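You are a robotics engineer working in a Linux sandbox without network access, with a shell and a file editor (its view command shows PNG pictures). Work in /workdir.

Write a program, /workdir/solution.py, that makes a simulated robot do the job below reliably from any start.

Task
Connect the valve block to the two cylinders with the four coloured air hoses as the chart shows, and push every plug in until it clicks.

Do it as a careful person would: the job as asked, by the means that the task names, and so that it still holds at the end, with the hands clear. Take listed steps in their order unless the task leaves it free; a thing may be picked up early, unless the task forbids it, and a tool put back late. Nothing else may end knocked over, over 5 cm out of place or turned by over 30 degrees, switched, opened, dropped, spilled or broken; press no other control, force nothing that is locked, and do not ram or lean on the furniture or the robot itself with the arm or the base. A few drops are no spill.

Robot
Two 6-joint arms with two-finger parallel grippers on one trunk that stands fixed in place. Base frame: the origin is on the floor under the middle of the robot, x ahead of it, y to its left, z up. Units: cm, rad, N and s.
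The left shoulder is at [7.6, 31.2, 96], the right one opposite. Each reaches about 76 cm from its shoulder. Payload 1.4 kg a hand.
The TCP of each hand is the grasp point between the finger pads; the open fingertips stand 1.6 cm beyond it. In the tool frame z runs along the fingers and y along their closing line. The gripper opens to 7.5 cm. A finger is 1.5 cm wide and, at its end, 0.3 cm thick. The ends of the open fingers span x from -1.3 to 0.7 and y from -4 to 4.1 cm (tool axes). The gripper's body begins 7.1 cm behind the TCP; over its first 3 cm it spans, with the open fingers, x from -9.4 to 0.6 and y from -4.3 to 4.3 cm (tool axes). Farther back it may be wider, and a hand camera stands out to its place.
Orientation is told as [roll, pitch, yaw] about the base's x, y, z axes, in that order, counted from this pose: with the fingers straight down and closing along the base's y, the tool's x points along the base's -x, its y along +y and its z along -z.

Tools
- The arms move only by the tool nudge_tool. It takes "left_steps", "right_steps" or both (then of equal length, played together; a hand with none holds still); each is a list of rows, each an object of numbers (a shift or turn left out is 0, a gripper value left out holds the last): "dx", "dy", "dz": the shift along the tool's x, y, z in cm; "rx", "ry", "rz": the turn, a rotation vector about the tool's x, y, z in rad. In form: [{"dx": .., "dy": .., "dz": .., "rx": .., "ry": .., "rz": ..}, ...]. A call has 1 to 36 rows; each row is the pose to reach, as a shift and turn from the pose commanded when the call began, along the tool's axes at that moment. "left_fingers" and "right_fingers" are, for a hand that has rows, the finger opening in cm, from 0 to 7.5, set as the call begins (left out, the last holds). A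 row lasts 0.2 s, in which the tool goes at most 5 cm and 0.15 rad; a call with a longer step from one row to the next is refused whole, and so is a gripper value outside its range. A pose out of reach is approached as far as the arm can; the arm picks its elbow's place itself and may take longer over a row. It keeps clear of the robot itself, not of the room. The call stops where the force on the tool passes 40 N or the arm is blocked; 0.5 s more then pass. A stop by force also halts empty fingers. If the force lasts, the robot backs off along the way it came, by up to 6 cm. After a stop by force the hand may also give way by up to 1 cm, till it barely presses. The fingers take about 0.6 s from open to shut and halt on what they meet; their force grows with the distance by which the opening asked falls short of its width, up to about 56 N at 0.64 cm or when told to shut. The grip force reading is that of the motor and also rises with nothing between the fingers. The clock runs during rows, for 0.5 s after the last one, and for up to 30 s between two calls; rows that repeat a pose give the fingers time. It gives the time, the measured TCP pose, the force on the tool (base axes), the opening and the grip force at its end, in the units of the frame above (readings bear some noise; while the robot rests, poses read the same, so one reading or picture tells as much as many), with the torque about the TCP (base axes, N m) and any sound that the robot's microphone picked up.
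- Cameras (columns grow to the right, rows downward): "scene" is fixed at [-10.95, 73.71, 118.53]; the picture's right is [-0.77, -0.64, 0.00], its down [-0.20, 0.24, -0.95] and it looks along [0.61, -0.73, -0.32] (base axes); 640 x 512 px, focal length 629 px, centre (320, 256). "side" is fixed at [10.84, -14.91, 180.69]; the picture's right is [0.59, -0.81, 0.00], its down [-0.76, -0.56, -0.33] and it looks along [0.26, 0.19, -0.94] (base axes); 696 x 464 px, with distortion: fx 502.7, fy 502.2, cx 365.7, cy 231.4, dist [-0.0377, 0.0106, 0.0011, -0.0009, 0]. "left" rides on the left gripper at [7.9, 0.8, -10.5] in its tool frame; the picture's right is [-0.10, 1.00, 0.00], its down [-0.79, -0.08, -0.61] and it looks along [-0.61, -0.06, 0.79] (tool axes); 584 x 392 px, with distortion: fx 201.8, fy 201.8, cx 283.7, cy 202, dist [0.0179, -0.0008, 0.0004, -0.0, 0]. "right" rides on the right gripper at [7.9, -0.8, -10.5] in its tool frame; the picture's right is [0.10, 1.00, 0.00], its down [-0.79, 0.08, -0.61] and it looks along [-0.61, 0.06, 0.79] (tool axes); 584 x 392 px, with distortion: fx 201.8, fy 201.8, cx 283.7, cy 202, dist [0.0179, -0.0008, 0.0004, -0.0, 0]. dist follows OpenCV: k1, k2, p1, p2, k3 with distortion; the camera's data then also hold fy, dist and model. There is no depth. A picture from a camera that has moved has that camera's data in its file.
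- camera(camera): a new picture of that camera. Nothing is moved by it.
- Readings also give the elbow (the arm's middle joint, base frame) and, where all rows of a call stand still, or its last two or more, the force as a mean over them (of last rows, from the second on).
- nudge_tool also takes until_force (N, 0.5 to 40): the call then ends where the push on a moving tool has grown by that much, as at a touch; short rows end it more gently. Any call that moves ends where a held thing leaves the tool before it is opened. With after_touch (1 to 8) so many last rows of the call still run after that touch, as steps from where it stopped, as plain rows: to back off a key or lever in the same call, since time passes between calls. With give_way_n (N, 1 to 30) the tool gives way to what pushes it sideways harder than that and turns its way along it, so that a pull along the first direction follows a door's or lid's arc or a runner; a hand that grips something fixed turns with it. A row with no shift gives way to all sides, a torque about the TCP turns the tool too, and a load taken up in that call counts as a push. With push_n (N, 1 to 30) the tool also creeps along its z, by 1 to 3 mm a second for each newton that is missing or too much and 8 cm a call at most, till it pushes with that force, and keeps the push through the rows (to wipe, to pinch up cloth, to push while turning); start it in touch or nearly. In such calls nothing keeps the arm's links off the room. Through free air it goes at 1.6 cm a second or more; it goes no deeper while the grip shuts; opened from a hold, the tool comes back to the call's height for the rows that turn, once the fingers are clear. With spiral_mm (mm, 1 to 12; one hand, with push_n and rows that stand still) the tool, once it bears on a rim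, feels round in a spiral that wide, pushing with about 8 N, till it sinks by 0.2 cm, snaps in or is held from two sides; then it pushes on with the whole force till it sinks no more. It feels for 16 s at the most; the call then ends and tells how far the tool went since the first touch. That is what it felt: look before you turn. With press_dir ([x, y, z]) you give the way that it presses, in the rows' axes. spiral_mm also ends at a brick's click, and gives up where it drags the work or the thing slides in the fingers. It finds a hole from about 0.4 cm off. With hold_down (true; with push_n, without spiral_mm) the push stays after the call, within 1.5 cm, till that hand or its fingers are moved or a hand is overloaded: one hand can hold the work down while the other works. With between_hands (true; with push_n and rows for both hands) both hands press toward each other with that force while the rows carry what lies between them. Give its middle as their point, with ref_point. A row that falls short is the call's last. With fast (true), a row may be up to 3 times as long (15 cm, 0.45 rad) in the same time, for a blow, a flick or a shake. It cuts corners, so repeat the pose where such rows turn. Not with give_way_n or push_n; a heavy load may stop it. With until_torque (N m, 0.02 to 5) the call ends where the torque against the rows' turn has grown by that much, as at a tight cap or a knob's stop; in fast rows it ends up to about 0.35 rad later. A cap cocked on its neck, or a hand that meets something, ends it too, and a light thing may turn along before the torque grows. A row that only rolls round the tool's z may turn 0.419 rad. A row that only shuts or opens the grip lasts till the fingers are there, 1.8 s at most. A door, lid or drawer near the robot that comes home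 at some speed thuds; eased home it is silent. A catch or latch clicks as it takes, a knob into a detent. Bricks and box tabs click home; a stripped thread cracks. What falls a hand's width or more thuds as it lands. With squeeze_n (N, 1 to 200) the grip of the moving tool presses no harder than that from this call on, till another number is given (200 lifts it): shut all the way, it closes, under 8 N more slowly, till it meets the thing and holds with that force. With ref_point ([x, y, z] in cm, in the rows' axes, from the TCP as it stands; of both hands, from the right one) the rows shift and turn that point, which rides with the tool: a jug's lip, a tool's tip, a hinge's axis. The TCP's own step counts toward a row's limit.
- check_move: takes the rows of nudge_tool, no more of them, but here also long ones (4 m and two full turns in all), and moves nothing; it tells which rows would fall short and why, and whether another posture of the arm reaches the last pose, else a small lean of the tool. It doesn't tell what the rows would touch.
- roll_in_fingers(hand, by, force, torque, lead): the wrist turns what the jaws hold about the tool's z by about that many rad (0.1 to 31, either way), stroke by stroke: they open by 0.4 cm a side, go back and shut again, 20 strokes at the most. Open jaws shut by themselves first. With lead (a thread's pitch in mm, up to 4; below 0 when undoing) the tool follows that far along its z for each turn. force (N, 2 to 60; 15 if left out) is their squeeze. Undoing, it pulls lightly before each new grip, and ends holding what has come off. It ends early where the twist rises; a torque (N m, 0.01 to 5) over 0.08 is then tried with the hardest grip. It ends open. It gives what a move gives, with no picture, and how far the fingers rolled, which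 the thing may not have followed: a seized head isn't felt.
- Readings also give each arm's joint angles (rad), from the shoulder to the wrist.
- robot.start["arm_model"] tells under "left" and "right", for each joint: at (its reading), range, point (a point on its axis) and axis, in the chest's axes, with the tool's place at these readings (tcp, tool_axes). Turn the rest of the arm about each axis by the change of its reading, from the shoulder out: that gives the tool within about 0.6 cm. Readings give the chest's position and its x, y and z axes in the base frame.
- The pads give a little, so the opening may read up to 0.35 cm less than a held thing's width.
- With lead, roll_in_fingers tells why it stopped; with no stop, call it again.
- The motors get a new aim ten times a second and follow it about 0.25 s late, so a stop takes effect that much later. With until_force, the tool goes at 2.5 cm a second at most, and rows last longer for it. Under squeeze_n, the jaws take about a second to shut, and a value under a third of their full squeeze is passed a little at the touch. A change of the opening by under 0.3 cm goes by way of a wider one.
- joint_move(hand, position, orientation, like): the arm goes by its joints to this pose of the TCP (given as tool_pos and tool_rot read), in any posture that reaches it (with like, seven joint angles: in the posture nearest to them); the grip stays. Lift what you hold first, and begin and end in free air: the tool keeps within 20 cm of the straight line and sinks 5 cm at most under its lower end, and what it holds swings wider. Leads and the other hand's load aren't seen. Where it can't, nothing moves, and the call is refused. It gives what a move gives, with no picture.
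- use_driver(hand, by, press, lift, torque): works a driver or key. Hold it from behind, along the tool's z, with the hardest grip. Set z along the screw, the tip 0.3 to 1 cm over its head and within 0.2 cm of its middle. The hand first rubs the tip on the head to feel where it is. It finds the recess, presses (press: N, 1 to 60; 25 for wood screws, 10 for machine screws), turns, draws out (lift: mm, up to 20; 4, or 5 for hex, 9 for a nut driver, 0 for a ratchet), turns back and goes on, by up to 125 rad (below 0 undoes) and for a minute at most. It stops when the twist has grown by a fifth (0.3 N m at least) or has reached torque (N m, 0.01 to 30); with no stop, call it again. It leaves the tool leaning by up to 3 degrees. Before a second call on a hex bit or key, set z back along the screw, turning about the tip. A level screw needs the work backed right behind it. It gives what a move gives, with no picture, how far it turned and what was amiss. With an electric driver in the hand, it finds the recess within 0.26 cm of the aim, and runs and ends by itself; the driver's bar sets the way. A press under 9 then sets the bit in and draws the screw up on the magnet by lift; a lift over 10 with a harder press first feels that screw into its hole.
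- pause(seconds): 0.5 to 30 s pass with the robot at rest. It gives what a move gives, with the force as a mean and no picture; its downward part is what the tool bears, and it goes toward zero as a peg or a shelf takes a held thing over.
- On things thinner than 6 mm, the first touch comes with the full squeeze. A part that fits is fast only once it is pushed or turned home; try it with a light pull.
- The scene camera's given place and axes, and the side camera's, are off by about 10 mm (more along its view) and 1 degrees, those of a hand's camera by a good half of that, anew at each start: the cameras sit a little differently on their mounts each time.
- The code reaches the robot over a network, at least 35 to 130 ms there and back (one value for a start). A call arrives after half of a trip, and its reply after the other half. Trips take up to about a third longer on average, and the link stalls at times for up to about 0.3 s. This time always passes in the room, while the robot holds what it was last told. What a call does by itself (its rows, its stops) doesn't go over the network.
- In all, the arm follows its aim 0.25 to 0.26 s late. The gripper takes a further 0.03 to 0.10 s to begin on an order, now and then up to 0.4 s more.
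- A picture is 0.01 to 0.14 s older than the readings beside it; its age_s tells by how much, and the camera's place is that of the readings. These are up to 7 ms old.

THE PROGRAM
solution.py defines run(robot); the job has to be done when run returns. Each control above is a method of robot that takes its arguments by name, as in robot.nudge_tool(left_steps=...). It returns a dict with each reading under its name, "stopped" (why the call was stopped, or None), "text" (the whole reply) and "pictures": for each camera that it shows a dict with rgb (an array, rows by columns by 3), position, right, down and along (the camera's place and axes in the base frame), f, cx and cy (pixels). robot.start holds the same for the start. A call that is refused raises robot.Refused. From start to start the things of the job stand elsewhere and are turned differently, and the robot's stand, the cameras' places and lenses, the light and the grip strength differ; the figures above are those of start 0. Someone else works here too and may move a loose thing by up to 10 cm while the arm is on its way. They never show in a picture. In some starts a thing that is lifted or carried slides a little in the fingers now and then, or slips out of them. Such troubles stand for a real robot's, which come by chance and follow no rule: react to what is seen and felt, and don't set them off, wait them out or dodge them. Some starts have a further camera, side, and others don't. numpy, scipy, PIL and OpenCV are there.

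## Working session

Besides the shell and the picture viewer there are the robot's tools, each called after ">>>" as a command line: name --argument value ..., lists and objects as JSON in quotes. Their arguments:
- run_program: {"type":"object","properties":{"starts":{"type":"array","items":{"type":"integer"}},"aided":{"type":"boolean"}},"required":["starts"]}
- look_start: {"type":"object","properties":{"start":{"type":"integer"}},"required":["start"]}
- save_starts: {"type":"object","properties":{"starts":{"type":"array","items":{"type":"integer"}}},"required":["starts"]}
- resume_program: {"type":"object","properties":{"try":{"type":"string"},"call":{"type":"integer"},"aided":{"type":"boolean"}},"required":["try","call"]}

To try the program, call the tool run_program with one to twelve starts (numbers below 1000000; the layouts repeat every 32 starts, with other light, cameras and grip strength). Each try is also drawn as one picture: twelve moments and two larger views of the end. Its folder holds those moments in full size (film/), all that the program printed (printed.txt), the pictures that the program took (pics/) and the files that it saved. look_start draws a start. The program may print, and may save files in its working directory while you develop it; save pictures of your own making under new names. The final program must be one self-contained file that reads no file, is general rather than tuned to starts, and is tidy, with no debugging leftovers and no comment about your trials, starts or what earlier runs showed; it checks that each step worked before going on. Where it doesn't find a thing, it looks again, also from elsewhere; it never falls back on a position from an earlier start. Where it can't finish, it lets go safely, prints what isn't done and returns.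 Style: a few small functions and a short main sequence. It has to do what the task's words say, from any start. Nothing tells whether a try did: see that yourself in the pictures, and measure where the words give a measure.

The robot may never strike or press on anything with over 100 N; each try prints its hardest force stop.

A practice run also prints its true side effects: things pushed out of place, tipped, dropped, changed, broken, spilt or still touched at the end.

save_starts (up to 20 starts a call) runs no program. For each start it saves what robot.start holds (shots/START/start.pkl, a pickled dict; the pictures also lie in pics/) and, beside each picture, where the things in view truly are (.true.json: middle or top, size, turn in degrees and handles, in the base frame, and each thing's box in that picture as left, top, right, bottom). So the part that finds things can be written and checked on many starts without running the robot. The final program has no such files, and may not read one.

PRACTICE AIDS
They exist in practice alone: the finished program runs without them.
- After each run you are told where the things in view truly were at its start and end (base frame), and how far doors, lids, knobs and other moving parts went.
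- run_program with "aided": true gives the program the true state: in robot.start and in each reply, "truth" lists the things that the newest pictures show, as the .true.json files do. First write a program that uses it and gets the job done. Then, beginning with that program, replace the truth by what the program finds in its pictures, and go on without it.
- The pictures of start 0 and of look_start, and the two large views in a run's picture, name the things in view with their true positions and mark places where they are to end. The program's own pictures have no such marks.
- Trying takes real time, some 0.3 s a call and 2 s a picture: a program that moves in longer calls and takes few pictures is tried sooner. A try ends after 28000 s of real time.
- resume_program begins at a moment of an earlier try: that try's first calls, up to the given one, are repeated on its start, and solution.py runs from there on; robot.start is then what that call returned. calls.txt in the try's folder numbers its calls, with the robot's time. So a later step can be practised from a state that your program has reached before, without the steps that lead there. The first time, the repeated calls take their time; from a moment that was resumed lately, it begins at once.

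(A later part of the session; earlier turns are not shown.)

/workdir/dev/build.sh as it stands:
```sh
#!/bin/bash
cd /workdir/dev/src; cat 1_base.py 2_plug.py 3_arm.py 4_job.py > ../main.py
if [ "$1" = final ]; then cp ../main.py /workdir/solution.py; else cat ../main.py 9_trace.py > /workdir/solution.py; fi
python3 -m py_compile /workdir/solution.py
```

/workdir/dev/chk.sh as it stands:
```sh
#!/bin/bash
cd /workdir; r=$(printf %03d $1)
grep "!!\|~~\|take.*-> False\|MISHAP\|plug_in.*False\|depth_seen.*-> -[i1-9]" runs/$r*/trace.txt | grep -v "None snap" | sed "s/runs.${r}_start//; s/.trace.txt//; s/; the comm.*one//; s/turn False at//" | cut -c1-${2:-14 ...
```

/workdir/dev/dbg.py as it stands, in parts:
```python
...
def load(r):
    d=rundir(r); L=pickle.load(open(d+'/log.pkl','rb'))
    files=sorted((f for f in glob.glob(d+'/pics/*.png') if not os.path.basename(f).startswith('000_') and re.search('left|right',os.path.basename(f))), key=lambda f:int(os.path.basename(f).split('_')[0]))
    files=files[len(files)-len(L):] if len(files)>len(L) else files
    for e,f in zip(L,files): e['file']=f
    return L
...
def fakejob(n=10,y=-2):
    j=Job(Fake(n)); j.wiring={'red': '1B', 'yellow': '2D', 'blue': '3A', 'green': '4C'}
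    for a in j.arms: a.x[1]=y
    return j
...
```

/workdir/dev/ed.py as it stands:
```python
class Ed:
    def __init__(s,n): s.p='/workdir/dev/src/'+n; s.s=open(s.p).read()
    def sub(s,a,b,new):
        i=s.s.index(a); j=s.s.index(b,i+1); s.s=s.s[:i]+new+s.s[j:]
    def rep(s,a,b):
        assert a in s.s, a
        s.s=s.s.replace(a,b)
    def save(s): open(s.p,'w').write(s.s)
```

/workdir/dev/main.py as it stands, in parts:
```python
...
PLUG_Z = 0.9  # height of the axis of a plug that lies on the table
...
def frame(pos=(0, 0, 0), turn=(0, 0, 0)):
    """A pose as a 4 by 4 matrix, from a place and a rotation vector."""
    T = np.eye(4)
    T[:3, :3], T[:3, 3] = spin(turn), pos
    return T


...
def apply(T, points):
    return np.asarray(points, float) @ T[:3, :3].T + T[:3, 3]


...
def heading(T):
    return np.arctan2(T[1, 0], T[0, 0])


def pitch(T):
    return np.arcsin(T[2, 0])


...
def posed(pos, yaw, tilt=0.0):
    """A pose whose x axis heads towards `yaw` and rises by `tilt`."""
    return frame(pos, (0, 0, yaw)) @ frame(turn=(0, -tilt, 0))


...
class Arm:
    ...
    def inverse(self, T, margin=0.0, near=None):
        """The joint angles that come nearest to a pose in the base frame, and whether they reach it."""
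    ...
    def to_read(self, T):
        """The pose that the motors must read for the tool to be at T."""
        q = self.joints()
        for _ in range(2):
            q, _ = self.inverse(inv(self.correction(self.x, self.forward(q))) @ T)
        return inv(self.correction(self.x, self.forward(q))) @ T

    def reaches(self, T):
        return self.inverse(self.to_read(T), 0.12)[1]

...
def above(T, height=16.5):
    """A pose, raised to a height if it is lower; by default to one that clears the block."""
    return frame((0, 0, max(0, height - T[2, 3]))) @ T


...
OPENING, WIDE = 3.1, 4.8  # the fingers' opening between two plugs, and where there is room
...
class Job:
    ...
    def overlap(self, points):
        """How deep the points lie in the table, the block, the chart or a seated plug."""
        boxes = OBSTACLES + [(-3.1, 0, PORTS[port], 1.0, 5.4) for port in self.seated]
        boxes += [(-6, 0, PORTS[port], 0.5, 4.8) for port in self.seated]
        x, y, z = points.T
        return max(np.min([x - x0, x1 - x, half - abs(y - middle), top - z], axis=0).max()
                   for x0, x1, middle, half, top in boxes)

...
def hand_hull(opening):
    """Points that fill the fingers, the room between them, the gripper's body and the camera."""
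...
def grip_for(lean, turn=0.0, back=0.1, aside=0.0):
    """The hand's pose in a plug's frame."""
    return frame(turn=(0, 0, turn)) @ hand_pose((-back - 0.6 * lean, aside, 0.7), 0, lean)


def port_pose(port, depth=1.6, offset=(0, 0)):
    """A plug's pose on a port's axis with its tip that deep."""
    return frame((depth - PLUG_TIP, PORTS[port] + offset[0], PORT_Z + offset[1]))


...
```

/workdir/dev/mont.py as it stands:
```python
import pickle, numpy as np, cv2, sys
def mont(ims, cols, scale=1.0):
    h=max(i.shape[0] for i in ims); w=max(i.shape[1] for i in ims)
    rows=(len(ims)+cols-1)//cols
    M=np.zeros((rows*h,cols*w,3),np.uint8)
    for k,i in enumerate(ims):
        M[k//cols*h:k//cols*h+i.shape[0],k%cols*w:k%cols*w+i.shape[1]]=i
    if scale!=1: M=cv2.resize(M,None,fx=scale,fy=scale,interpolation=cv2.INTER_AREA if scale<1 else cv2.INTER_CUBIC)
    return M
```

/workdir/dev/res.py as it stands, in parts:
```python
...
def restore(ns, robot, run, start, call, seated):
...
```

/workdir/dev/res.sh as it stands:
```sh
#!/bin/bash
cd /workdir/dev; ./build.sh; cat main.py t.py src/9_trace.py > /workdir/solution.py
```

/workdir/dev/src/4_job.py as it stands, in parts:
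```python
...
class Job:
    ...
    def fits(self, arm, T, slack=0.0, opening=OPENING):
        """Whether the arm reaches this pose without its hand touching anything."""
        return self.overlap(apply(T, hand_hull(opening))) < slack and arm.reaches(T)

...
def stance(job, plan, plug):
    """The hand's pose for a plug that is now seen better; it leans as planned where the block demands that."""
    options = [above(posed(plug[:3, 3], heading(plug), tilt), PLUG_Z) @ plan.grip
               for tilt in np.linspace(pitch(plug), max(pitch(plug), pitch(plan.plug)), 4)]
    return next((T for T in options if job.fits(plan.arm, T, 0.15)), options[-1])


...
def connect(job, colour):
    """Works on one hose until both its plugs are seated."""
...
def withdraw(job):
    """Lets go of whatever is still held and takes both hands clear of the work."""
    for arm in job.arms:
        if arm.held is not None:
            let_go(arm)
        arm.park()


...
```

```bash
cd /workdir && awk '$1+0>=150 && $1+0<=232' runs/052_start258/trace.txt | grep -v "free_plugs\|study\|crowding" | cut -c1-170 | head -50
cat > dev/q.py <<'E'
from dbg import *
L=load((52,258))
j=fakejob(10,-2.8); j.seated=['2']
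arm=j.arms[1]; arm.x=[e for e in L if e['arm']=='right' and e['n']<200][-1]['x']
for lean in (0.65,):
  for p in (0,5,9,13,16,19,22):
    plug=posed((-7.6,-11.9,1.2),np.radians(-48),np.radians(p)); T=above(plug,PLUG_Z)@grip_for(lean)
    pts=apply(T,hand_hull(OPENING))
    print(p, round(j.overlap(pts),2), arm.reaches(T), pts[pts[:,2].argmin()], np.round(arm.inverse(arm.to_read(T))[0],2))
print(arm.limits)
E
cd dev && python3 q.py
```

```text
150   243   measure_held right yellow True -> pic43/10 held [-1.29 -0.08 -0.22] pitch -0.3 w 1.89
150   243  take  yellow Plan(right <-8.7 -9.9 0.96 y-51 p3> lean 0.65 turn False at -0.5,0.0 D) -> True 
151   246  draw_out  Plan(right <-8.7 -9.9 0.96 y-51 p3> lean 0.65 turn False at -0.5,0.0 D) -> None 
152   250   carry right <-6.6 -18.7 5.72 y-180 p-38> -> None 
152   250  bring_to_port  yellow right D -> True 
154   253   measure_held right yellow -> pic44/0 held [-1.02 -0.16  0.77] pitch 21.8 w 1.76
154   253  plug_in  yellow right D -> False 
154   253   rest_place  yellow right <-0.5 0.0 0.70 y180 p-37> None -> <-7.4 -11.1 1.10 y0 p0> 
155   256   carry right <-7.9 -11.1 6.00 y180 p-37> -> None 
156   258    !! ['lay_down'] stopped in row 8 (right hand): the force on the tool changed by as much as was asked; the commanded pose now lies on the row's line, as far a
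156   258 MISHAP in lay_down
158   261  let_go right 4.80 -> None 
161   264  locate  yellow -> [pic45/14 [<-11.9 -11.6 1.09 y-63 p7>]] 
161   264  plan_step  yellow [<-11.9 -11.6 1.09 y-63 p7>] 5 -> Plan(right <-11.9 -11.6 1.09 y-63 p7> lean 0.58 turn False at -0.4,0.0 D) 
164   273   refind pic46/13 yellow <-11.9 -11.6 1.09 y-63 p7> 1 -> <-11.9 -12.1 1.21 y-69 p19> 
166   276   let_go right -> None 
166   276  take  yellow Plan(right <-11.9 -11.6 1.09 y-63 p7> lean 0.58 turn False at -0.4,0.0 D) -> False 
169   280  locate  yellow -> [pic47/14 [<-11.9 -11.6 1.12 y-58 p2>]] 
169   280  plan_step  yellow [<-11.9 -11.6 1.12 y-58 p2>] 6 -> Plan(right <-11.9 -11.6 1.12 y-58 p2> lean 0.65 turn False at -0.5,0.0 D) 
172   286   refind pic48/12 yellow <-11.9 -11.6 1.12 y-58 p2> 1 -> <-11.9 -12.1 1.21 y-69 p19> 
174   289   let_go right -> None 
174   289  take  yellow Plan(right <-11.9 -11.6 1.12 y-58 p2> lean 0.65 turn False at -0.5,0.0 D) -> False 
177   294  locate  yellow -> [pic49/14 [<-12.0 -11.6 1.21 y-58 p3>]] 
177   294  plan_step  yellow [<-12.0 -11.6 1.21 y-58 p3>] 7 -> Plan(right <-11.2 -11.1 0.90 y-48 p0> lean 0.30 turn False at -4.6,0.0 None) 
182   307  take  yellow Plan(right <-11.2 -11.1 0.90 y-48 p0> lean 0.30 turn False at -4.6,0.0 None) -> True 
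183   310  draw_out  Plan(right <-11.2 -11.1 0.90 y-48 p0> lean 0.30 turn False at -4.6,0.0 None) -> None 
183   310   rest_place  yellow right <-4.6 0.0 0.50 y180 p-17> None -> <-7.4 -11.1 1.10 y0 p0> 
184   314   carry right <-12.0 -11.1 6.00 y180 p-17> -> None 
185   317  lay_down  yellow right <-4.6 0.0 0.50 y180 p-17> None -> None 
187   320  let_go right 4.80 -> None 
190   322  locate  yellow -> [pic50/19 [<-7.8 -11.9 1.13 y-48 p9>]] 
190   322  plan_step  yellow [<-7.8 -11.9 1.13 y-48 p9>] 8 -> Plan(right <-7.8 -11.9 1.13 y-48 p9> lean 0.65 turn False at -0.5,0.0 D) 
193   331   refind pic51/14 yellow <-7.8 -11.9 1.13 y-48 p9> 1 -> <-7.7 -12.2 1.20 y-53 p19> 
195   334   let_go right -> None 
195   334  take  yellow Plan(right <-7.8 -11.9 1.13 y-48 p9> lean 0.65 turn False at -0.5,0.0 D) -> False 
198   338  locate  yellow -> [pic52/15 [<-7.8 -11.9 1.13 y-48 p9>]] 
198   338  plan_step  yellow [<-7.8 -11.9 1.13 y-48 p9>] 9 -> Plan(right <-7.8 -11.9 1.13 y-48 p9> lean 0.65 turn False at -0.5,0.0 D) 
201   346   refind pic53/14 yellow <-7.8 -11.9 1.13 y-48 p9> 1 -> <-7.7 -12.2 1.20 y-53 p19> 
203   349   let_go right -> None 
203   349  take  yellow Plan(right <-7.8 -11.9 1.13 y-48 p9> lean 0.65 turn False at -0.5,0.0 D) -> False 
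206   353  locate  yellow -> [pic54/15 [<-7.8 -11.9 1.13 y-47 p9>]] 
206   353  plan_step  yellow [<-7.8 -11.9 1.13 y-47 p9>] 10 -> Plan(right <-7.8 -11.9 1.13 y-47 p9> lean 0.30 turn False at -0.3,0.0 None) 
209   361   refind pic55/13 yellow <-7.8 -11.9 1.13 y-47 p9> 1 -> <-7.7 -12.2 1.19 y-53 p18> 
211   362   refind pic56/11 yellow <-7.7 -12.2 1.19 y-53 p18> 1 -> <-7.7 -12.3 1.26 y-52 p20> 
213   363   refind pic57/9 yellow <-7.7 -12.3 1.26 y-52 p20> 0 -> <-7.8 -12.2 1.31 y-52 p20> 
216   368  take  yellow Plan(right <-7.8 -11.9 1.13 y-47 p9> lean 0.30 turn False at -0.3,0.0 None) -> True 
217   370  draw_out  Plan(right <-7.8 -11.9 1.13 y-47 p9> lean 0.30 turn False at -0.3,0.0 None) -> None 
217   370   rest_place  yellow right <-0.3 0.0 0.70 y180 p-17> None -> <-7.4 -11.1 1.10 y0 p0> 
218   373   carry right <-7.7 -11.1 6.00 y180 p-17> -> None 
219   376  lay_down  yellow right <-0.3 0.0 0.70 y180 p-17> None -> None 
0 -0.72 True [ -9.19 -12.9    0.52] [0.61 0.65 1.96 0.46 2.18 1.46]
5 -0.7 True [ -9.15 -12.94   0.5 ] [0.65 0.66 1.96 0.45 2.27 1.5 ]
9 -0.68 True [ -9.12 -12.98   0.48] [0.68 0.68 1.95 0.46 2.34 1.54]
13 -0.48 True [-19.09  -3.62   0.28] [0.71 0.71 1.95 0.47 2.41 1.58]
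16 0.25 True [-19.05  -3.67  -0.45] [0.73 0.73 1.94 0.49 2.46 1.62]
19 0.97 True [-18.98  -3.75  -1.17] [0.75 0.75 1.93 0.51 2.52 1.65]
22 1.68 True [-18.88  -3.85  -1.88] [0.77 0.78 1.91 0.53 2.57 1.69]
[[-2.58  3.02]
 [-1.54  2.06]
 [ 0.5   3.05]
 [-1.54  1.54]
 [ 0.03  3.11]
 [-2.06  2.06]]
```

```bash
cd /workdir && grep -n "^def take" -A 24 dev/src/4_job.py; grep -h "refind" runs/05[2]*/trace.txt runs/04[1]*/trace.txt runs/03[789]*/trace.txt | grep -o "> [01] -> <.*p-\?[0-9]*>" | grep -o "p-\?[0-9]*>$" | tr -d 'p>' | sort -n | uniq -c | awk '{printf "%s:%s ", $2,$1}'
```

```text
291:def take(job, colour, plan):
292-    """Grips the plug or its hose as planned; tells whether it is held."""
293-    arm, plug, grip, port = plan
294-    widths = (1.5, 2.2) if lever(grip) < 1.5 else (0.15, 0.8)
295-    if lever(grip) < 1.5:
296-        plug = close_in(job, colour, plan)
297-    elif not arm.travel(above(plug @ grip, 6), fingers=OPENING):
298-        plug = None
299-    if plug is not None and arm.go(stance(job, plan, plug), step=0.4):
300-        width = arm.grip()
301-        arm.held = inv(arm.pose()) @ plug
302-        if widths[0] < width < widths[1] and (port is None or measure_held(arm, colour, True)):
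303-            return True
304-    job.failed.append(above(plan.plug, PLUG_Z) @ grip)
305-    let_go(arm)
306-    return False
307-
308-
309-def unrolled(held):
310-    """A plug's pose in the hand without its roll, which does not matter to a port."""
311-    ahead = unit(held[:3, 0])
312-    up = unit(np.cross(ahead, (0, 1, 0)))
313-    T = frame(held[:3, 3])
314-    T[:3, :3] = np.c_[ahead, np.cross(up, ahead), up]
315-    return T
-23:4 -22:3 -21:6 -20:9 -19:3 -17:1 -15:1 -12:2 -11:2 -10:2 -8:3 -7:1 -6:5 -5:5 -4:28 -3:53 -2:181 -1:275 -0:392 0:494 1:137 2:12 3:11 4:14 5:10 6:12 7:7 8:6 9:4 10:12 13:1 15:1 16:6 17:11 18:11 19:12 20:2 21:2 
```

```bash
cd /workdir && cat > dev/q.py <<'E'
from dbg import *
j=fakejob(10,-2.8); j.seated=['2']
arm=j.arms[1]
for back in (0.1,0.4):
  for d in (0,0.05,0.1,0.15,0.2,0.25):
    g=frame(turn=(0,d,0))@grip_for(0.65,0,back)
    T=port_pose('D')@g
    pts=apply(T,hand_hull(1.9))
    print(back, d, round(np.arcsin(abs(g[0,2])),2), round(j.overlap(pts),2))
for lean in (0.58,0.65,0.75): print(lean, round(j.overlap(apply(port_pose('D')@grip_for(lean),hand_hull(1.9))),2))
E
cd dev && python3 q.py; cd ..; grep -h "measure_held.*True" runs/05[2]*/trace.txt runs/04[1]*/trace.txt runs/03[789]*/trace.txt | grep -o "pitch -\?[0-9.]*" | awk '{print int($2+($2>0?0.5:-0.5))}' | sort -n | uniq -c | awk '{printf "%s:%s ", $2,$1}'
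```

```text
0.1 0 0.65 -0.16
0.1 0.05 0.6 0.22
0.1 0.1 0.55 0.6
0.1 0.15 0.5 0.97
0.1 0.2 0.45 1.31
0.1 0.25 0.4 1.49
0.4 0 0.65 -0.46
0.4 0.05 0.6 -0.08
0.4 0.1 0.55 0.3
0.4 0.15 0.5 0.67
0.4 0.2 0.45 1.04
0.4 0.25 0.4 1.4
0.58 0.36
0.65 -0.16
0.75 -0.76
-20:1 -18:1 -17:5 -14:1 -12:1 -11:1 -9:1 -7:2 -6:40 -5:1 -1:51 0:399 1:4 
```

```bash
cd /workdir/dev && python3 - <<'E'
from ed import Ed
e=Ed('4_job.py')
e.rep('''    """The hand's pose for a plug that is now seen better; it leans as planned where the block demands that."""
    options = [above(posed(plug[:3, 3], heading(plug), tilt), PLUG_Z) @ plan.grip
               for tilt in np.linspace(pitch(plug), max(pitch(plug), pitch(plan.plug)), 4)]
    return next((T for T in options if job.fits(plan.arm, T, 0.15)), options[-1])
''','''    """The hand's pose for a plug that is now seen better.

    It leans as far as planned where the block demands that. Behind a plug that points upwards it
    leans less and grips farther back, to keep the camera off the table.
    """
    changes = [frame(turn=(0, -more, 0)) for more in np.linspace(0, max(0, pitch(plan.plug) - pitch(plug)), 4)]
    changes += [frame((-3 * less, 0, 0), (0, less, 0)) for less in (0.04, 0.08, 0.12) if pitch(plug) > less]
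    options = [above(plug, PLUG_Z) @ change @ plan.grip for change in changes]
    return next((T for T in options if job.fits(plan.arm, T, 0.15)), options[3])
''')
e.save()
E
cat > t.py <<'E'
import sys; sys.path.insert(0, '/workdir/dev'); import res
def run(robot):
    job = res.restore(globals(), robot, 52, 258, 187, '2')
    job.arms[1].held = None; job.arms[1].parked = False; job.seen['yellow'] = np.array([-7.4, -11.])
    connect(job, 'yellow')
    withdraw(job); print(job.seated)
E
./res.sh; grep -n "levelled" src/4_job.py
```

```text
68:def levelled(T):
197:                found.append((error, levelled(plug)))
259:        return levelled(pic.pose @ T)
```

>>> save_starts --starts '[258]'

```text
shots/258: start.pkl, pics/000_scene.true.json, pics/000_right.true.json, pics/000_left.true.json, pics/000_side.true.json
```

>>> resume_program --try "052_start258" --call 187

```text
start 258: the program ran to its end; ended at 366 s after 30 calls; force stops 0; side effects: none; picture: runs/054_start258/film.png
truly, at the start (base frame, cm): red air hose middle [47.3, -43.6, 74.4]; red plug middle [58.6, -38.9, 74.9], turned 8.0 degrees; red plug middle [59.5, -45.1, 74.9], turned 8.0 degrees; yellow air hose middle [55.4, 20.6, 78.3]; yellow plug middle [64.1, 27.3, 74.9], turned 17.0 degrees; yellow plug middle [66.4, 21.5, 74.9], turned -36.0 degrees; blue air hose middle [34.9, -37.2, 74.4]; blue plug middle [43.5, -28.4, 74.9], turned 30.0 degrees; blue plug middle [46.7, -33.7, 74.9], turned 33.0 degrees; green air hose middle [36.6, 30.9, 74.4]; green plug middle [48.8, 32.6, 74.9], turned -7.0 degrees; green plug middle [48.1, 26.4, 74.9], turned -5.0 degrees
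truly, at the end (base frame, cm): red air hose middle [47.3, -43.6, 74.4]; red plug middle [58.6, -38.9, 74.9], turned 8.0 degrees; red plug middle [59.5, -45.1, 74.9], turned 8.0 degrees; yellow air hose middle [36.6, -11.6, 81.0]; yellow plug middle [46.6, 0.1, 78.5], turned 90.0 degrees; yellow plug middle [46.9, -20.8, 78.5], turned 89.0 degrees; blue air hose middle [34.9, -37.2, 74.4]; blue plug middle [43.5, -28.4, 74.9], turned 30.0 degrees; blue plug middle [46.7, -33.7, 74.9], turned 33.0 degrees; green air hose middle [36.5, 29.6, 74.4]; green plug middle [49.4, 33.4, 74.9], turned 13.0 degrees; green plug middle [46.4, 20.6, 74.9], turned -32.0 degrees
['2', 'D']
real 44 cpu 7
```

```bash
cd /workdir && cat runs/054_start258/trace.txt | grep -v "free_plugs\|study\|crowding" | cut -c1-170 | head -40; grep -n "^def stance" -A 12 dev/src/4_job.py
```

```text
  4   323  locate  yellow -> [pic0/18 [<-7.8 -11.9 1.10 y-47 p8>]] 
  4   323  plan_step  yellow [<-7.8 -11.9 1.10 y-47 p8>] 0 -> Plan(right <-7.8 -11.9 1.10 y-47 p8> lean 0.65 turn False at -0.5,0.0 D) 
  7   331   refind pic1/14 yellow <-7.8 -11.9 1.10 y-47 p8> 1 -> <-7.6 -12.3 1.18 y-53 p19> 
  9   333   refind pic2/12 yellow <-7.6 -12.3 1.18 y-53 p19> 1 -> <-7.6 -12.0 1.32 y-50 p19> 
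 11   334   refind pic3/9 yellow <-7.6 -12.0 1.32 y-50 p19> 0 -> <-6.9 -11.9 1.27 y-50 p19> 
 15   338   measure_held right yellow True -> pic4/9 held [ 0.02 -0.09 -0.31] pitch 4.7 w 1.91
 15   338  take  yellow Plan(right <-7.8 -11.9 1.10 y-47 p8> lean 0.65 turn False at -0.5,0.0 D) -> True 
 16   341  draw_out  Plan(right <-7.8 -11.9 1.10 y-47 p8> lean 0.65 turn False at -0.5,0.0 D) -> None 
 17   345   carry right <-7.9 -18.7 5.81 y180 p-33> -> None 
 17   345  bring_to_port  yellow right D -> True 
 19   346   measure_held right yellow -> pic5/7 held [ 0.61  0.01 -0.42] pitch 4.5 w 1.91
 22   348   measure_held right yellow -> pic6/7 held [ 1.02  0.05 -0.51] pitch 4.5 w 1.91
 25   354   push from [-0.48 -0.21  0.22] F 5 -> False [ 1.9  1.1 -1. ]
 26   354   tip_in_port right pic7/8 D -> [1.01 0.01 0.09] 
 27   360    !! ['plug_in'] None snap
 27   360   push from [1.15 0.03 0.09] F 22 -> True [-2.  -0.4 -1.5]
 27   360  plug_in  yellow right D -> True 
 29   363  let_go right 3.10 -> None 
 29   363 connect  yellow -> None 
270:def stance(job, plan, plug):
271-    """The hand's pose for a plug that is now seen better.
272-
273-    It leans as far as planned where the block demands that. Behind a plug that points upwards it
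274-    leans less and grips farther back, to keep the camera off the table.
275-    """
276-    changes = [frame(turn=(0, -more, 0)) for more in np.linspace(0, max(0, pitch(plan.plug) - pitch(plug)), 4)]
277-    changes += [frame((-3 * less, 0, 0), (0, less, 0)) for less in (0.04, 0.08, 0.12) if pitch(plug) > less]
278-    options = [above(plug, PLUG_Z) @ change @ plan.grip for change in changes]
279-    return next((T for T in options if job.fits(plan.arm, T, 0.15)), options[3])
280-
281-
282-def close_in(job, colour, plan):
```

```bash
cd /workdir/dev && ./build.sh && cp main.py keep/v12.py && awk 'length>120' main.py | wc -l
```

```text
0
```

>>> run_program --starts '[418,420,421,423,424,425,426,427,428,429,430,431]'

```text
start 418: the program ran to its end; ended at 781 s after 457 calls; force stops 0; side effects: none; picture: runs/055_start418/film.png
truly, at the start (base frame, cm): red air hose middle [47.3, -43.6, 74.4]; red plug middle [58.6, -38.9, 74.9], turned 8.0 degrees; red plug middle [59.5, -45.1, 74.9], turned 8.0 degrees; yellow air hose middle [55.4, 20.6, 78.3]; yellow plug middle [64.1, 27.3, 74.9], turned 17.0 degrees; yellow plug middle [66.4, 21.5, 74.9], turned -36.0 degrees; blue air hose middle [34.9, -37.2, 74.4]; blue plug middle [43.5, -28.4, 74.9], turned 30.0 degrees; blue plug middle [46.7, -33.7, 74.9], turned 33.0 degrees; green air hose middle [36.6, 30.9, 74.4]; green plug middle [48.8, 32.6, 74.9], turned -7.0 degrees; green plug middle [48.1, 26.4, 74.9], turned -5.0 degrees
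truly, at the end (base frame, cm): red air hose middle [35.2, 7.8, 76.8]; red plug middle [46.9, 11.2, 78.5], turned -99.0 degrees; red plug middle [46.9, 4.3, 78.5], turned 59.0 degrees; yellow air hose middle [36.1, -10.5, 77.0]; yellow plug middle [46.9, 0.1, 78.5], turned 89.0 degrees; yellow plug middle [46.9, -20.7, 78.5], turned 88.0 degrees; blue air hose middle [36.2, 6.1, 76.9]; blue plug middle [46.9, 16.8, 78.5], turned -89.0 degrees; blue plug middle [46.9, -4.1, 78.5], turned 72.0 degrees; green air hose middle [35.1, -11.7, 77.3]; green plug middle [46.9, -8.3, 78.5], turned -3.0 degrees; green plug middle [46.9, -15.2, 78.5], turned -9.0 degrees
All eight plugs clicked home.
real 798 cpu 96

start 420: the program ran to its end; ended at 490 s after 290 calls; force stops 0; side effects: none; picture: runs/055_start420/film.png
truly, at the start (base frame, cm): red air hose middle [56.4, -38.9, 74.4]; red plug middle [64.4, -29.6, 74.9], turned 35.0 degrees; red plug middle [67.9, -34.7, 74.9], turned 35.0 degrees; yellow air hose middle [47.1, 27.3, 74.4]; yellow plug middle [58.1, 32.5, 74.9], turned 11.0 degrees; blue air hose middle [35.9, -26.2, 74.4]; blue plug middle [46.9, -20.6, 74.9], turned 11.0 degrees; blue plug middle [48.2, -26.7, 74.9], turned 15.0 degrees; green air hose middle [34.3, 39.4, 74.4]; green plug middle [45.9, 43.2, 74.9], turned 3.0 degrees; green plug middle [46.3, 37.0, 74.9], turned 5.0 degrees
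truly, at the end (base frame, cm): red air hose middle [35.2, 12.7, 76.7]; red plug middle [46.9, 16.2, 78.5], turned -49.0 degrees; red plug middle [46.9, 9.3, 78.5], turned 21.0 degrees; yellow air hose middle [36.3, -5.3, 76.4]; yellow plug middle [46.9, 5.1, 78.5], turned 6.0 degrees; yellow plug middle [46.9, -15.8, 78.5], turned -22.0 degrees; blue air hose middle [36.3, 11.3, 76.7]; blue plug middle [46.9, 21.8, 78.5], turned -68.0 degrees; blue plug middle [46.9, 0.9, 78.5], turned 86.0 degrees; green air hose middle [35.2, -6.7, 76.5]; green plug middle [46.9, -3.3, 78.5], turned -15.0 degrees; green plug middle [46.9, -10.2, 78.5], turned 6.0 degrees
All eight plugs clicked home.
real 501 cpu 53

start 421: the program ran to its end; ended at 517 s after 329 calls; force stops 0; side effects: none; picture: runs/055_start421/film.png
truly, at the start (base frame, cm): red air hose middle [49.6, -32.5, 74.4]; red plug middle [61.8, -33.6, 74.9], turned -19.0 degrees; red plug middle [59.8, -39.4, 74.9], turned -19.0 degrees; yellow air hose middle [37.8, 26.0, 74.4]; yellow plug middle [48.1, 32.7, 74.9], turned 19.0 degrees; yellow plug middle [50.0, 26.8, 74.9], turned 21.0 degrees; blue air hose middle [33.2, -18.6, 74.4]; blue plug middle [45.4, -20.2, 74.9], turned -23.0 degrees; blue plug middle [43.1, -25.9, 74.9], turned -20.0 degrees; green air hose middle [52.6, 50.2, 74.4]; green plug middle [64.2, 46.1, 74.9], turned -34.0 degrees; green plug middle [60.8, 41.0, 74.9], turned -33.0 degrees
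truly, at the end (base frame, cm): red air hose middle [35.2, 12.6, 76.7]; red plug middle [46.9, 16.2, 78.5], turned -25.0 degrees; red plug middle [46.9, 9.3, 78.5], turned -67.0 degrees; yellow air hose middle [36.3, -5.3, 76.4]; yellow plug middle [46.9, 5.1, 78.5], turned -11.0 degrees; yellow plug middle [46.9, -15.8, 78.5], turned 88.0 degrees; blue air hose middle [36.2, 11.3, 76.7]; blue plug middle [46.9, 21.8, 78.5], turned -65.0 degrees; blue plug middle [46.9, 0.9, 78.5], turned 85.0 degrees; green air hose middle [35.2, -6.8, 76.6]; green plug middle [46.9, -3.3, 78.5], turned -86.0 degrees; green plug middle [46.9, -10.2, 78.5], turned 91.0 degrees
All eight plugs clicked home.
real 535 cpu 61

start 423: the program ran to its end; ended at 470 s after 290 calls; force stops 0; side effects: none; picture: runs/055_start423/film.png
truly, at the start (base frame, cm): red air hose middle [39.1, -47.3, 74.4]; red plug middle [50.3, -42.3, 74.9], turned 10.0 degrees; red plug middle [51.3, -48.4, 74.9], turned 10.0 degrees; yellow air hose middle [33.9, 29.3, 74.4]; yellow plug middle [46.1, 30.1, 74.9], turned -12.0 degrees; yellow plug middle [45.0, 24.0, 74.9], turned 169.0 degrees; blue air hose middle [33.7, -25.9, 74.4]; blue plug middle [45.9, -25.3, 74.9], turned -13.0 degrees; blue plug middle [44.7, -31.3, 74.9], turned -9.0 degrees; green air hose middle [48.5, 24.6, 74.4]; green plug middle [58.3, 32.0, 74.9], turned 21.0 degrees; green plug middle [60.7, 26.3, 74.9], turned 24.0 degrees
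truly, at the end (base frame, cm): red air hose middle [35.2, 7.7, 76.7]; red plug middle [46.9, 11.2, 78.5], turned -55.0 degrees; red plug middle [46.9, 4.3, 78.5], turned 47.0 degrees; yellow air hose middle [36.3, -10.4, 76.3]; yellow plug middle [46.9, 0.1, 78.5], turned -31.0 degrees; yellow plug middle [46.9, -20.8, 78.5], turned 74.0 degrees; blue air hose middle [36.2, 6.3, 76.7]; blue plug middle [46.9, 16.8, 78.5], turned -76.0 degrees; blue plug middle [46.9, -4.1, 78.5], turned 84.0 degrees; green air hose middle [35.2, -11.8, 76.5]; green plug middle [46.9, -8.3, 78.5], turned -35.0 degrees; green plug middle [46.9, -15.2, 78.5], turned -15.0 degrees
All eight plugs clicked home.
real 474 cpu 52

start 424: the program ran to its end; ended at 492 s after 301 calls; force stops 0; side effects: none; picture: runs/055_start424/film.png
truly, at the start (base frame, cm): red air hose middle [46.8, -42.3, 74.4]; red plug middle [58.7, -39.2, 74.9], turned 0.0 degrees; red plug middle [58.7, -45.4, 74.9], turned 0.0 degrees; yellow air hose middle [37.7, 21.8, 74.4]; yellow plug middle [48.9, 26.9, 74.9], turned 32.0 degrees; yellow plug middle [49.9, 20.9, 74.9], turned 13.0 degrees; blue air hose middle [44.0, -26.0, 74.4]; blue plug middle [56.2, -24.3, 74.9], turned 0.0 degrees; blue plug middle [55.3, -30.4, 74.9], turned -7.0 degrees; green air hose middle [56.6, 28.4, 74.4]; green plug middle [67.4, 29.6, 74.9], turned 26.0 degrees; green plug middle [68.5, 23.5, 74.9], turned -29.0 degrees
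truly, at the end (base frame, cm): red air hose middle [35.2, 7.8, 76.8]; red plug middle [46.9, 11.2, 78.5], turned -117.0 degrees; red plug middle [46.9, 4.3, 78.5], turned 48.0 degrees; yellow air hose middle [36.3, -10.3, 76.4]; yellow plug middle [46.9, 0.1, 78.5], turned 57.0 degrees; yellow plug middle [46.9, -20.8, 78.5], turned 44.0 degrees; blue air hose middle [36.2, 6.1, 76.7]; blue plug middle [46.9, 16.8, 78.5], turned -67.0 degrees; blue plug middle [46.9, -4.1, 78.5], turned 24.0 degrees; green air hose middle [36.1, -8.2, 76.7]; green plug middle [46.9, -8.3, 78.5], turned 12.0 degrees; green plug middle [46.9, -15.2, 78.5], turned 69.0 degrees
All eight plugs clicked home.
real 522 cpu 56

start 425: the program ran to its end; ended at 594 s after 363 calls; force stops 0; side effects: none; picture: runs/055_start425/film.png
truly, at the start (base frame, cm): red air hose middle [57.3, -33.9, 74.4]; red plug middle [69.6, -34.0, 74.9], turned -15.0 degrees; red plug middle [67.9, -40.0, 74.9], turned -15.0 degrees; yellow air hose middle [49.3, 31.2, 74.4]; yellow plug middle [61.3, 28.4, 74.9], turned -28.0 degrees; yellow plug middle [58.4, 22.9, 74.9], turned -25.0 degrees; blue air hose middle [32.9, -26.6, 74.4]; blue plug middle [45.1, -27.8, 74.9], turned -21.0 degrees; blue plug middle [43.0, -33.6, 74.9], turned -18.0 degrees; green air hose middle [35.1, 40.7, 74.4]; green plug middle [47.2, 38.5, 74.9], turned -25.0 degrees; green plug middle [44.6, 32.9, 74.9], turned -31.0 degrees
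truly, at the end (base frame, cm): red air hose middle [35.2, 7.7, 76.7]; red plug middle [46.9, 11.2, 78.4], turned -81.0 degrees; red plug middle [46.9, 4.3, 78.5], turned 13.0 degrees; yellow air hose middle [36.3, -10.3, 76.4]; yellow plug middle [46.9, 0.1, 78.5], turned 11.0 degrees; yellow plug middle [46.9, -20.8, 78.5], turned 15.0 degrees; blue air hose middle [36.3, 6.3, 76.7]; blue plug middle [46.9, 16.8, 78.5], turned 104.0 degrees; blue plug middle [46.9, -4.1, 78.5], turned 13.0 degrees; green air hose middle [35.2, -11.9, 76.8]; green plug middle [46.9, -15.2, 78.5], turned -59.0 degrees; green plug middle [46.9, -8.3, 78.4], turned -174.0 degrees
All eight plugs clicked home.
real 586 cpu 72

start 426: the program ran to its end; ended at 458 s after 290 calls; force stops 0; side effects: none; picture: runs/055_start426/film.png
truly, at the start (base frame, cm): red air hose middle [42.2, -37.1, 74.4]; red plug middle [54.2, -39.8, 74.9], turned -27.0 degrees; red plug middle [51.3, -45.3, 74.9], turned -27.0 degrees; yellow air hose middle [31.7, 22.8, 74.4]; yellow plug middle [43.2, 27.1, 74.9], turned 8.0 degrees; yellow plug middle [43.9, 20.9, 74.9], turned 7.0 degrees; blue air hose middle [42.3, -27.4, 74.4]; blue plug middle [54.5, -27.7, 74.9], turned -17.0 degrees; blue plug middle [52.9, -33.7, 74.9], turned -14.0 degrees; green air hose middle [38.5, 42.1, 74.4]; green plug middle [50.2, 38.5, 74.9], turned -32.0 degrees; green plug middle [47.0, 33.2, 74.9], turned -30.0 degrees
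truly, at the end (base frame, cm): red air hose middle [35.2, 7.8, 76.7]; red plug middle [46.9, 11.2, 78.5], turned -128.0 degrees; red plug middle [46.9, 4.3, 78.5], turned 30.0 degrees; yellow air hose middle [36.3, -10.3, 76.3]; yellow plug middle [46.9, 0.1, 78.5], turned -51.0 degrees; yellow plug middle [46.9, -20.8, 78.5], turned 52.0 degrees; blue air hose middle [36.2, 6.3, 76.7]; blue plug middle [46.9, 16.8, 78.5], turned 84.0 degrees; blue plug middle [46.9, -4.1, 78.5], turned 11.0 degrees; green air hose middle [35.2, -11.7, 76.5]; green plug middle [46.9, -8.3, 78.5], turned -38.0 degrees; green plug middle [46.9, -15.2, 78.5], turned 22.0 degrees
All eight plugs clicked home.
real 484 cpu 55

start 427: the program ran to its end; ended at 488 s after 303 calls; force stops 0; side effects: none; picture: runs/055_start427/film.png
truly, at the start (base frame, cm): red air hose middle [52.4, -30.6, 74.4]; red plug middle [63.1, -24.4, 74.9], turned 16.0 degrees; red plug middle [64.7, -30.4, 74.9], turned 16.0 degrees; yellow air hose middle [33.9, 33.0, 74.4]; yellow plug middle [44.5, 39.1, 74.9], turned 16.0 degrees; yellow plug middle [46.1, 33.2, 74.9], turned 18.0 degrees; blue air hose middle [41.4, -17.0, 74.4]; blue plug middle [53.6, -16.3, 74.9], turned -12.0 degrees; blue plug middle [52.4, -22.3, 74.9], turned -9.0 degrees; green air hose middle [57.8, 44.4, 74.4]; green plug middle [70.0, 42.4, 74.9], turned -24.0 degrees; green plug middle [67.5, 36.7, 74.9], turned -23.0 degrees
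truly, at the end (base frame, cm): red air hose middle [35.2, 17.7, 76.7]; red plug middle [46.9, 21.2, 78.5], turned 101.0 degrees; red plug middle [46.9, 14.3, 78.5], turned 29.0 degrees; yellow air hose middle [36.3, -0.3, 76.3]; yellow plug middle [46.9, 10.1, 78.5], turned -1.0 degrees; yellow plug middle [46.9, -10.8, 78.5], turned -31.0 degrees; blue air hose middle [36.2, 16.3, 76.7]; blue plug middle [46.9, 26.8, 78.5], turned 59.0 degrees; blue plug middle [46.9, 5.9, 78.5], turned 55.0 degrees; green air hose middle [35.2, -1.7, 76.5]; green plug middle [46.9, 1.7, 78.5], turned -52.0 degrees; green plug middle [46.9, -5.2, 78.5], turned 67.0 degrees
All eight plugs clicked home.
real 503 cpu 56

start 428: the program ran to its end; ended at 524 s after 335 calls; force stops 0; side effects: none; picture: runs/055_start428/film.png
truly, at the start (base frame, cm): red air hose middle [41.3, -50.4, 74.4]; red plug middle [50.6, -42.3, 74.9], turned 27.0 degrees; red plug middle [53.4, -47.8, 74.9], turned 27.0 degrees; yellow air hose middle [42.6, 18.2, 74.4]; yellow plug middle [53.9, 23.0, 74.9], turned 8.0 degrees; yellow plug middle [54.8, 16.9, 74.9], turned 11.0 degrees; blue air hose middle [55.7, -33.8, 74.7]; blue plug middle [67.0, -30.5, 74.9], turned -168.0 degrees; blue plug middle [67.7, -36.6, 74.9], turned 1.0 degrees; green air hose middle [36.8, 37.9, 74.4]; green plug middle [49.0, 38.4, 74.9], turned -12.0 degrees; green plug middle [47.7, 32.4, 74.9], turned -11.0 degrees
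truly, at the end (base frame, cm): red air hose middle [35.2, 2.7, 76.6]; red plug middle [46.9, 6.2, 78.5], turned 9.0 degrees; red plug middle [46.9, -0.7, 78.5], turned 54.0 degrees; yellow air hose middle [36.3, -15.4, 76.4]; yellow plug middle [46.9, -4.9, 78.5], turned -44.0 degrees; yellow plug middle [46.9, -25.8, 78.5], turned -8.0 degrees; blue air hose middle [36.3, 2.0, 76.9]; blue plug middle [46.9, 11.8, 78.5], turned -68.0 degrees; blue plug middle [46.9, -9.1, 78.5], turned 30.0 degrees; green air hose middle [35.2, -16.8, 76.5]; green plug middle [46.9, -13.3, 78.5], turned -14.0 degrees; green plug middle [46.9, -20.2, 78.5], turned 55.0 degrees
All eight plugs clicked home.
real 530 cpu 62

start 429: the program ran to its end; ended at 461 s after 290 calls; force stops 0; side effects: none; picture: runs/055_start429/film.png
truly, at the start (base frame, cm): red air hose middle [52.7, -45.9, 74.4]; red plug middle [63.9, -41.0, 74.9], turned 10.0 degrees; red plug middle [64.9, -47.1, 74.9], turned 10.0 degrees; yellow air hose middle [44.3, 23.5, 74.4]; yellow plug middle [56.2, 26.4, 74.9], turned -1.0 degrees; yellow plug middle [56.2, 20.2, 74.9], turned 2.0 degrees; blue air hose middle [43.9, -31.8, 74.4]; blue plug middle [54.6, -25.8, 74.9], turned 14.0 degrees; blue plug middle [56.2, -31.8, 74.9], turned 17.0 degrees; green air hose middle [39.6, 41.6, 74.4]; green plug middle [51.8, 43.0, 74.9], turned -9.0 degrees; green plug middle [51.0, 36.9, 74.9], turned -7.0 degrees
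truly, at the end (base frame, cm): red air hose middle [35.2, 7.7, 76.7]; red plug middle [46.9, 11.2, 78.5], turned 79.0 degrees; red plug middle [46.9, 4.3, 78.5], turned -1.0 degrees; yellow air hose middle [36.3, -10.3, 76.4]; yellow plug middle [46.9, 0.1, 78.5], turned 81.0 degrees; yellow plug middle [46.9, -20.8, 78.5], turned -79.0 degrees; blue air hose middle [36.2, 6.3, 76.7]; blue plug middle [46.9, 16.8, 78.5], turned -12.0 degrees; blue plug middle [46.9, -4.1, 78.5], turned 38.0 degrees; green air hose middle [35.2, -11.7, 76.5]; green plug middle [46.9, -8.3, 78.5], turned 47.0 degrees; green plug middle [46.9, -15.2, 78.5], turned -18.0 degrees
All eight plugs clicked home.
real 465 cpu 51

start 430: the program ran to its end; ended at 483 s after 296 calls; force stops 0; side effects: none; picture: runs/055_start430/film.png
truly, at the start (base frame, cm): red air hose middle [37.7, -47.0, 74.4]; red plug middle [45.7, -37.7, 74.9], turned 41.0 degrees; red plug middle [49.2, -42.8, 74.9], turned 36.0 degrees; yellow air hose middle [44.9, 23.5, 74.4]; yellow plug middle [56.3, 28.1, 74.9], turned 7.0 degrees; yellow plug middle [57.1, 21.9, 74.9], turned 10.0 degrees; blue air hose middle [42.0, -33.6, 74.4]; blue plug middle [53.1, -28.2, 74.9], turned 10.0 degrees; blue plug middle [54.3, -34.3, 74.9], turned 22.0 degrees; green air hose middle [36.8, 37.5, 74.4]; green plug middle [49.0, 39.4, 74.9], turned -6.0 degrees; green plug middle [48.3, 33.2, 74.9], turned -5.0 degrees
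truly, at the end (base frame, cm): red air hose middle [35.2, 7.7, 76.7]; red plug middle [46.9, 11.2, 78.5], turned -115.0 degrees; red plug middle [46.9, 4.3, 78.5], turned 56.0 degrees; yellow air hose middle [36.3, -10.3, 76.4]; yellow plug middle [46.9, 0.1, 78.5], turned 38.0 degrees; yellow plug middle [46.8, -20.8, 78.5], turned -60.0 degrees; blue air hose middle [36.2, 6.3, 76.7]; blue plug middle [46.9, 16.8, 78.5], turned -67.0 degrees; blue plug middle [46.9, -4.1, 78.5], turned 70.0 degrees; green air hose middle [35.2, -11.7, 76.5]; green plug middle [46.9, -8.3, 78.5], turned 4.0 degrees; green plug middle [46.9, -15.2, 78.5], turned 97.0 degrees
All eight plugs clicked home.
real 514 cpu 62

start 431: the program ran to its end; ended at 554 s after 334 calls; force stops 0; side effects: none; picture: runs/055_start431/film.png
truly, at the start (base frame, cm): red air hose middle [58.9, -39.3, 74.4]; red plug middle [70.0, -34.3, 74.9], turned 10.0 degrees; red plug middle [71.1, -40.4, 74.9], turned 10.0 degrees; yellow air hose middle [38.4, 26.3, 74.4]; yellow plug middle [50.7, 27.0, 74.9], turned 12.0 degrees; yellow plug middle [49.5, 21.0, 74.9], turned -8.0 degrees; blue air hose middle [34.0, -27.7, 74.4]; blue plug middle [46.2, -26.3, 74.9], turned -9.0 degrees; blue plug middle [45.3, -32.4, 74.9], turned -6.0 degrees; green air hose middle [50.7, 32.4, 74.4]; green plug middle [61.6, 28.0, 74.9], turned -29.0 degrees; green plug middle [58.6, 22.6, 74.9], turned -55.0 degrees
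truly, at the end (base frame, cm): red air hose middle [35.2, 7.7, 76.7]; red plug middle [46.9, 11.2, 78.5], turned -62.0 degrees; red plug middle [46.9, 4.3, 78.5], turned 84.0 degrees; yellow air hose middle [36.3, -10.3, 76.3]; yellow plug middle [46.9, 0.1, 78.5], turned -53.0 degrees; yellow plug middle [46.9, -20.8, 78.5], turned 63.0 degrees; blue air hose middle [36.2, 6.4, 76.7]; blue plug middle [46.9, 16.8, 78.5], turned 66.0 degrees; blue plug middle [46.9, -4.1, 78.5], turned 50.0 degrees; green air hose middle [35.4, -10.2, 76.4]; green plug middle [46.9, -8.3, 78.5], turned -15.0 degrees; green plug middle [46.9, -15.2, 78.5], turned 68.0 degrees
All eight plugs clicked home.
real 567 cpu 60
```

```bash
cd /workdir; dev/chk.sh 55 150 | head -40
```

```text
418:179   290  plug_in  yellow left 2 -> False 
421:114   172    !! ['swing'] stopped in row 7 (right hand): the held thing left the tool
421:114   172 MISHAP in lay_down
425: 54    82    !! ['swing'] None thud
425:217   351  take  red Plan(left <-6.0 12.2 0.87 y9 p-0> lean 0.65  -0.5,0.0 B) -> False 
425:257   408  take  green Plan(right <-17.7 23.5 1.08 y131 p-9> lean 0.95  -0.8,0.0 4) -> False 
425:275   439  take  green Plan(right <-17.7 23.3 1.03 y129 p-8> lean 0.75  -0.5,0.3 4) -> False 
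428:111   164  take  blue Plan(right <18.6 -29.6 0.99 y6 p-5> lean 0.95  -0.8,0.0 3) -> False 
428:123   176  take  blue Plan(right <18.8 -29.6 0.96 y7 p-4> lean 0.95  -0.8,0.0 3) -> False 
```

```bash
cd /workdir && dev/build.sh final && cmp solution.py dev/main.py && cmp solution.py dev/keep/v12.py && echo same && wc -l solution.py && awk 'length>120' solution.py | wc -l && grep -n "open(\|pickle\|truth\|import \|print(" solution.py; python3 -m pyflakes solution.py 2>&1 | head; python3 - <<'E'
import ast,re
src=open('/workdir/solution.py').read(); t=ast.parse(src)
names=[n.name for n in ast.walk(t) if isinstance(n,(ast.FunctionDef,ast.ClassDef))]
print('unused', [n for n in names if len(re.findall(r'\b'+n+r'\b',src))<2])
L=sorted(((n.end_lineno-n.lineno+1,n.name) for n in ast.walk(t) if isinstance(n,ast.FunctionDef)),reverse=True)
print(L[:8], len(L))
E
```

```text
same
1424 solution.py
0
11:from collections import Counter, namedtuple
12:from functools import cached_property
13:from itertools import groupby, product
15:import cv2
16:import numpy as np
17:from scipy.spatial.transform import Rotation
1421:        print('Stopped:', reason)
1424:    print('Not connected: port ' + ', '.join(missing) if missing else 'All eight plugs clicked home.')
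python3.13: No module named pyflakes
unused []
[(26, 'draw_face'), (25, 'bring_to_port'), (21, 'connect'), (20, 'look'), (17, 'measure_held'), (17, 'locate'), (16, 'take'), (16, 'solve')] 144
```

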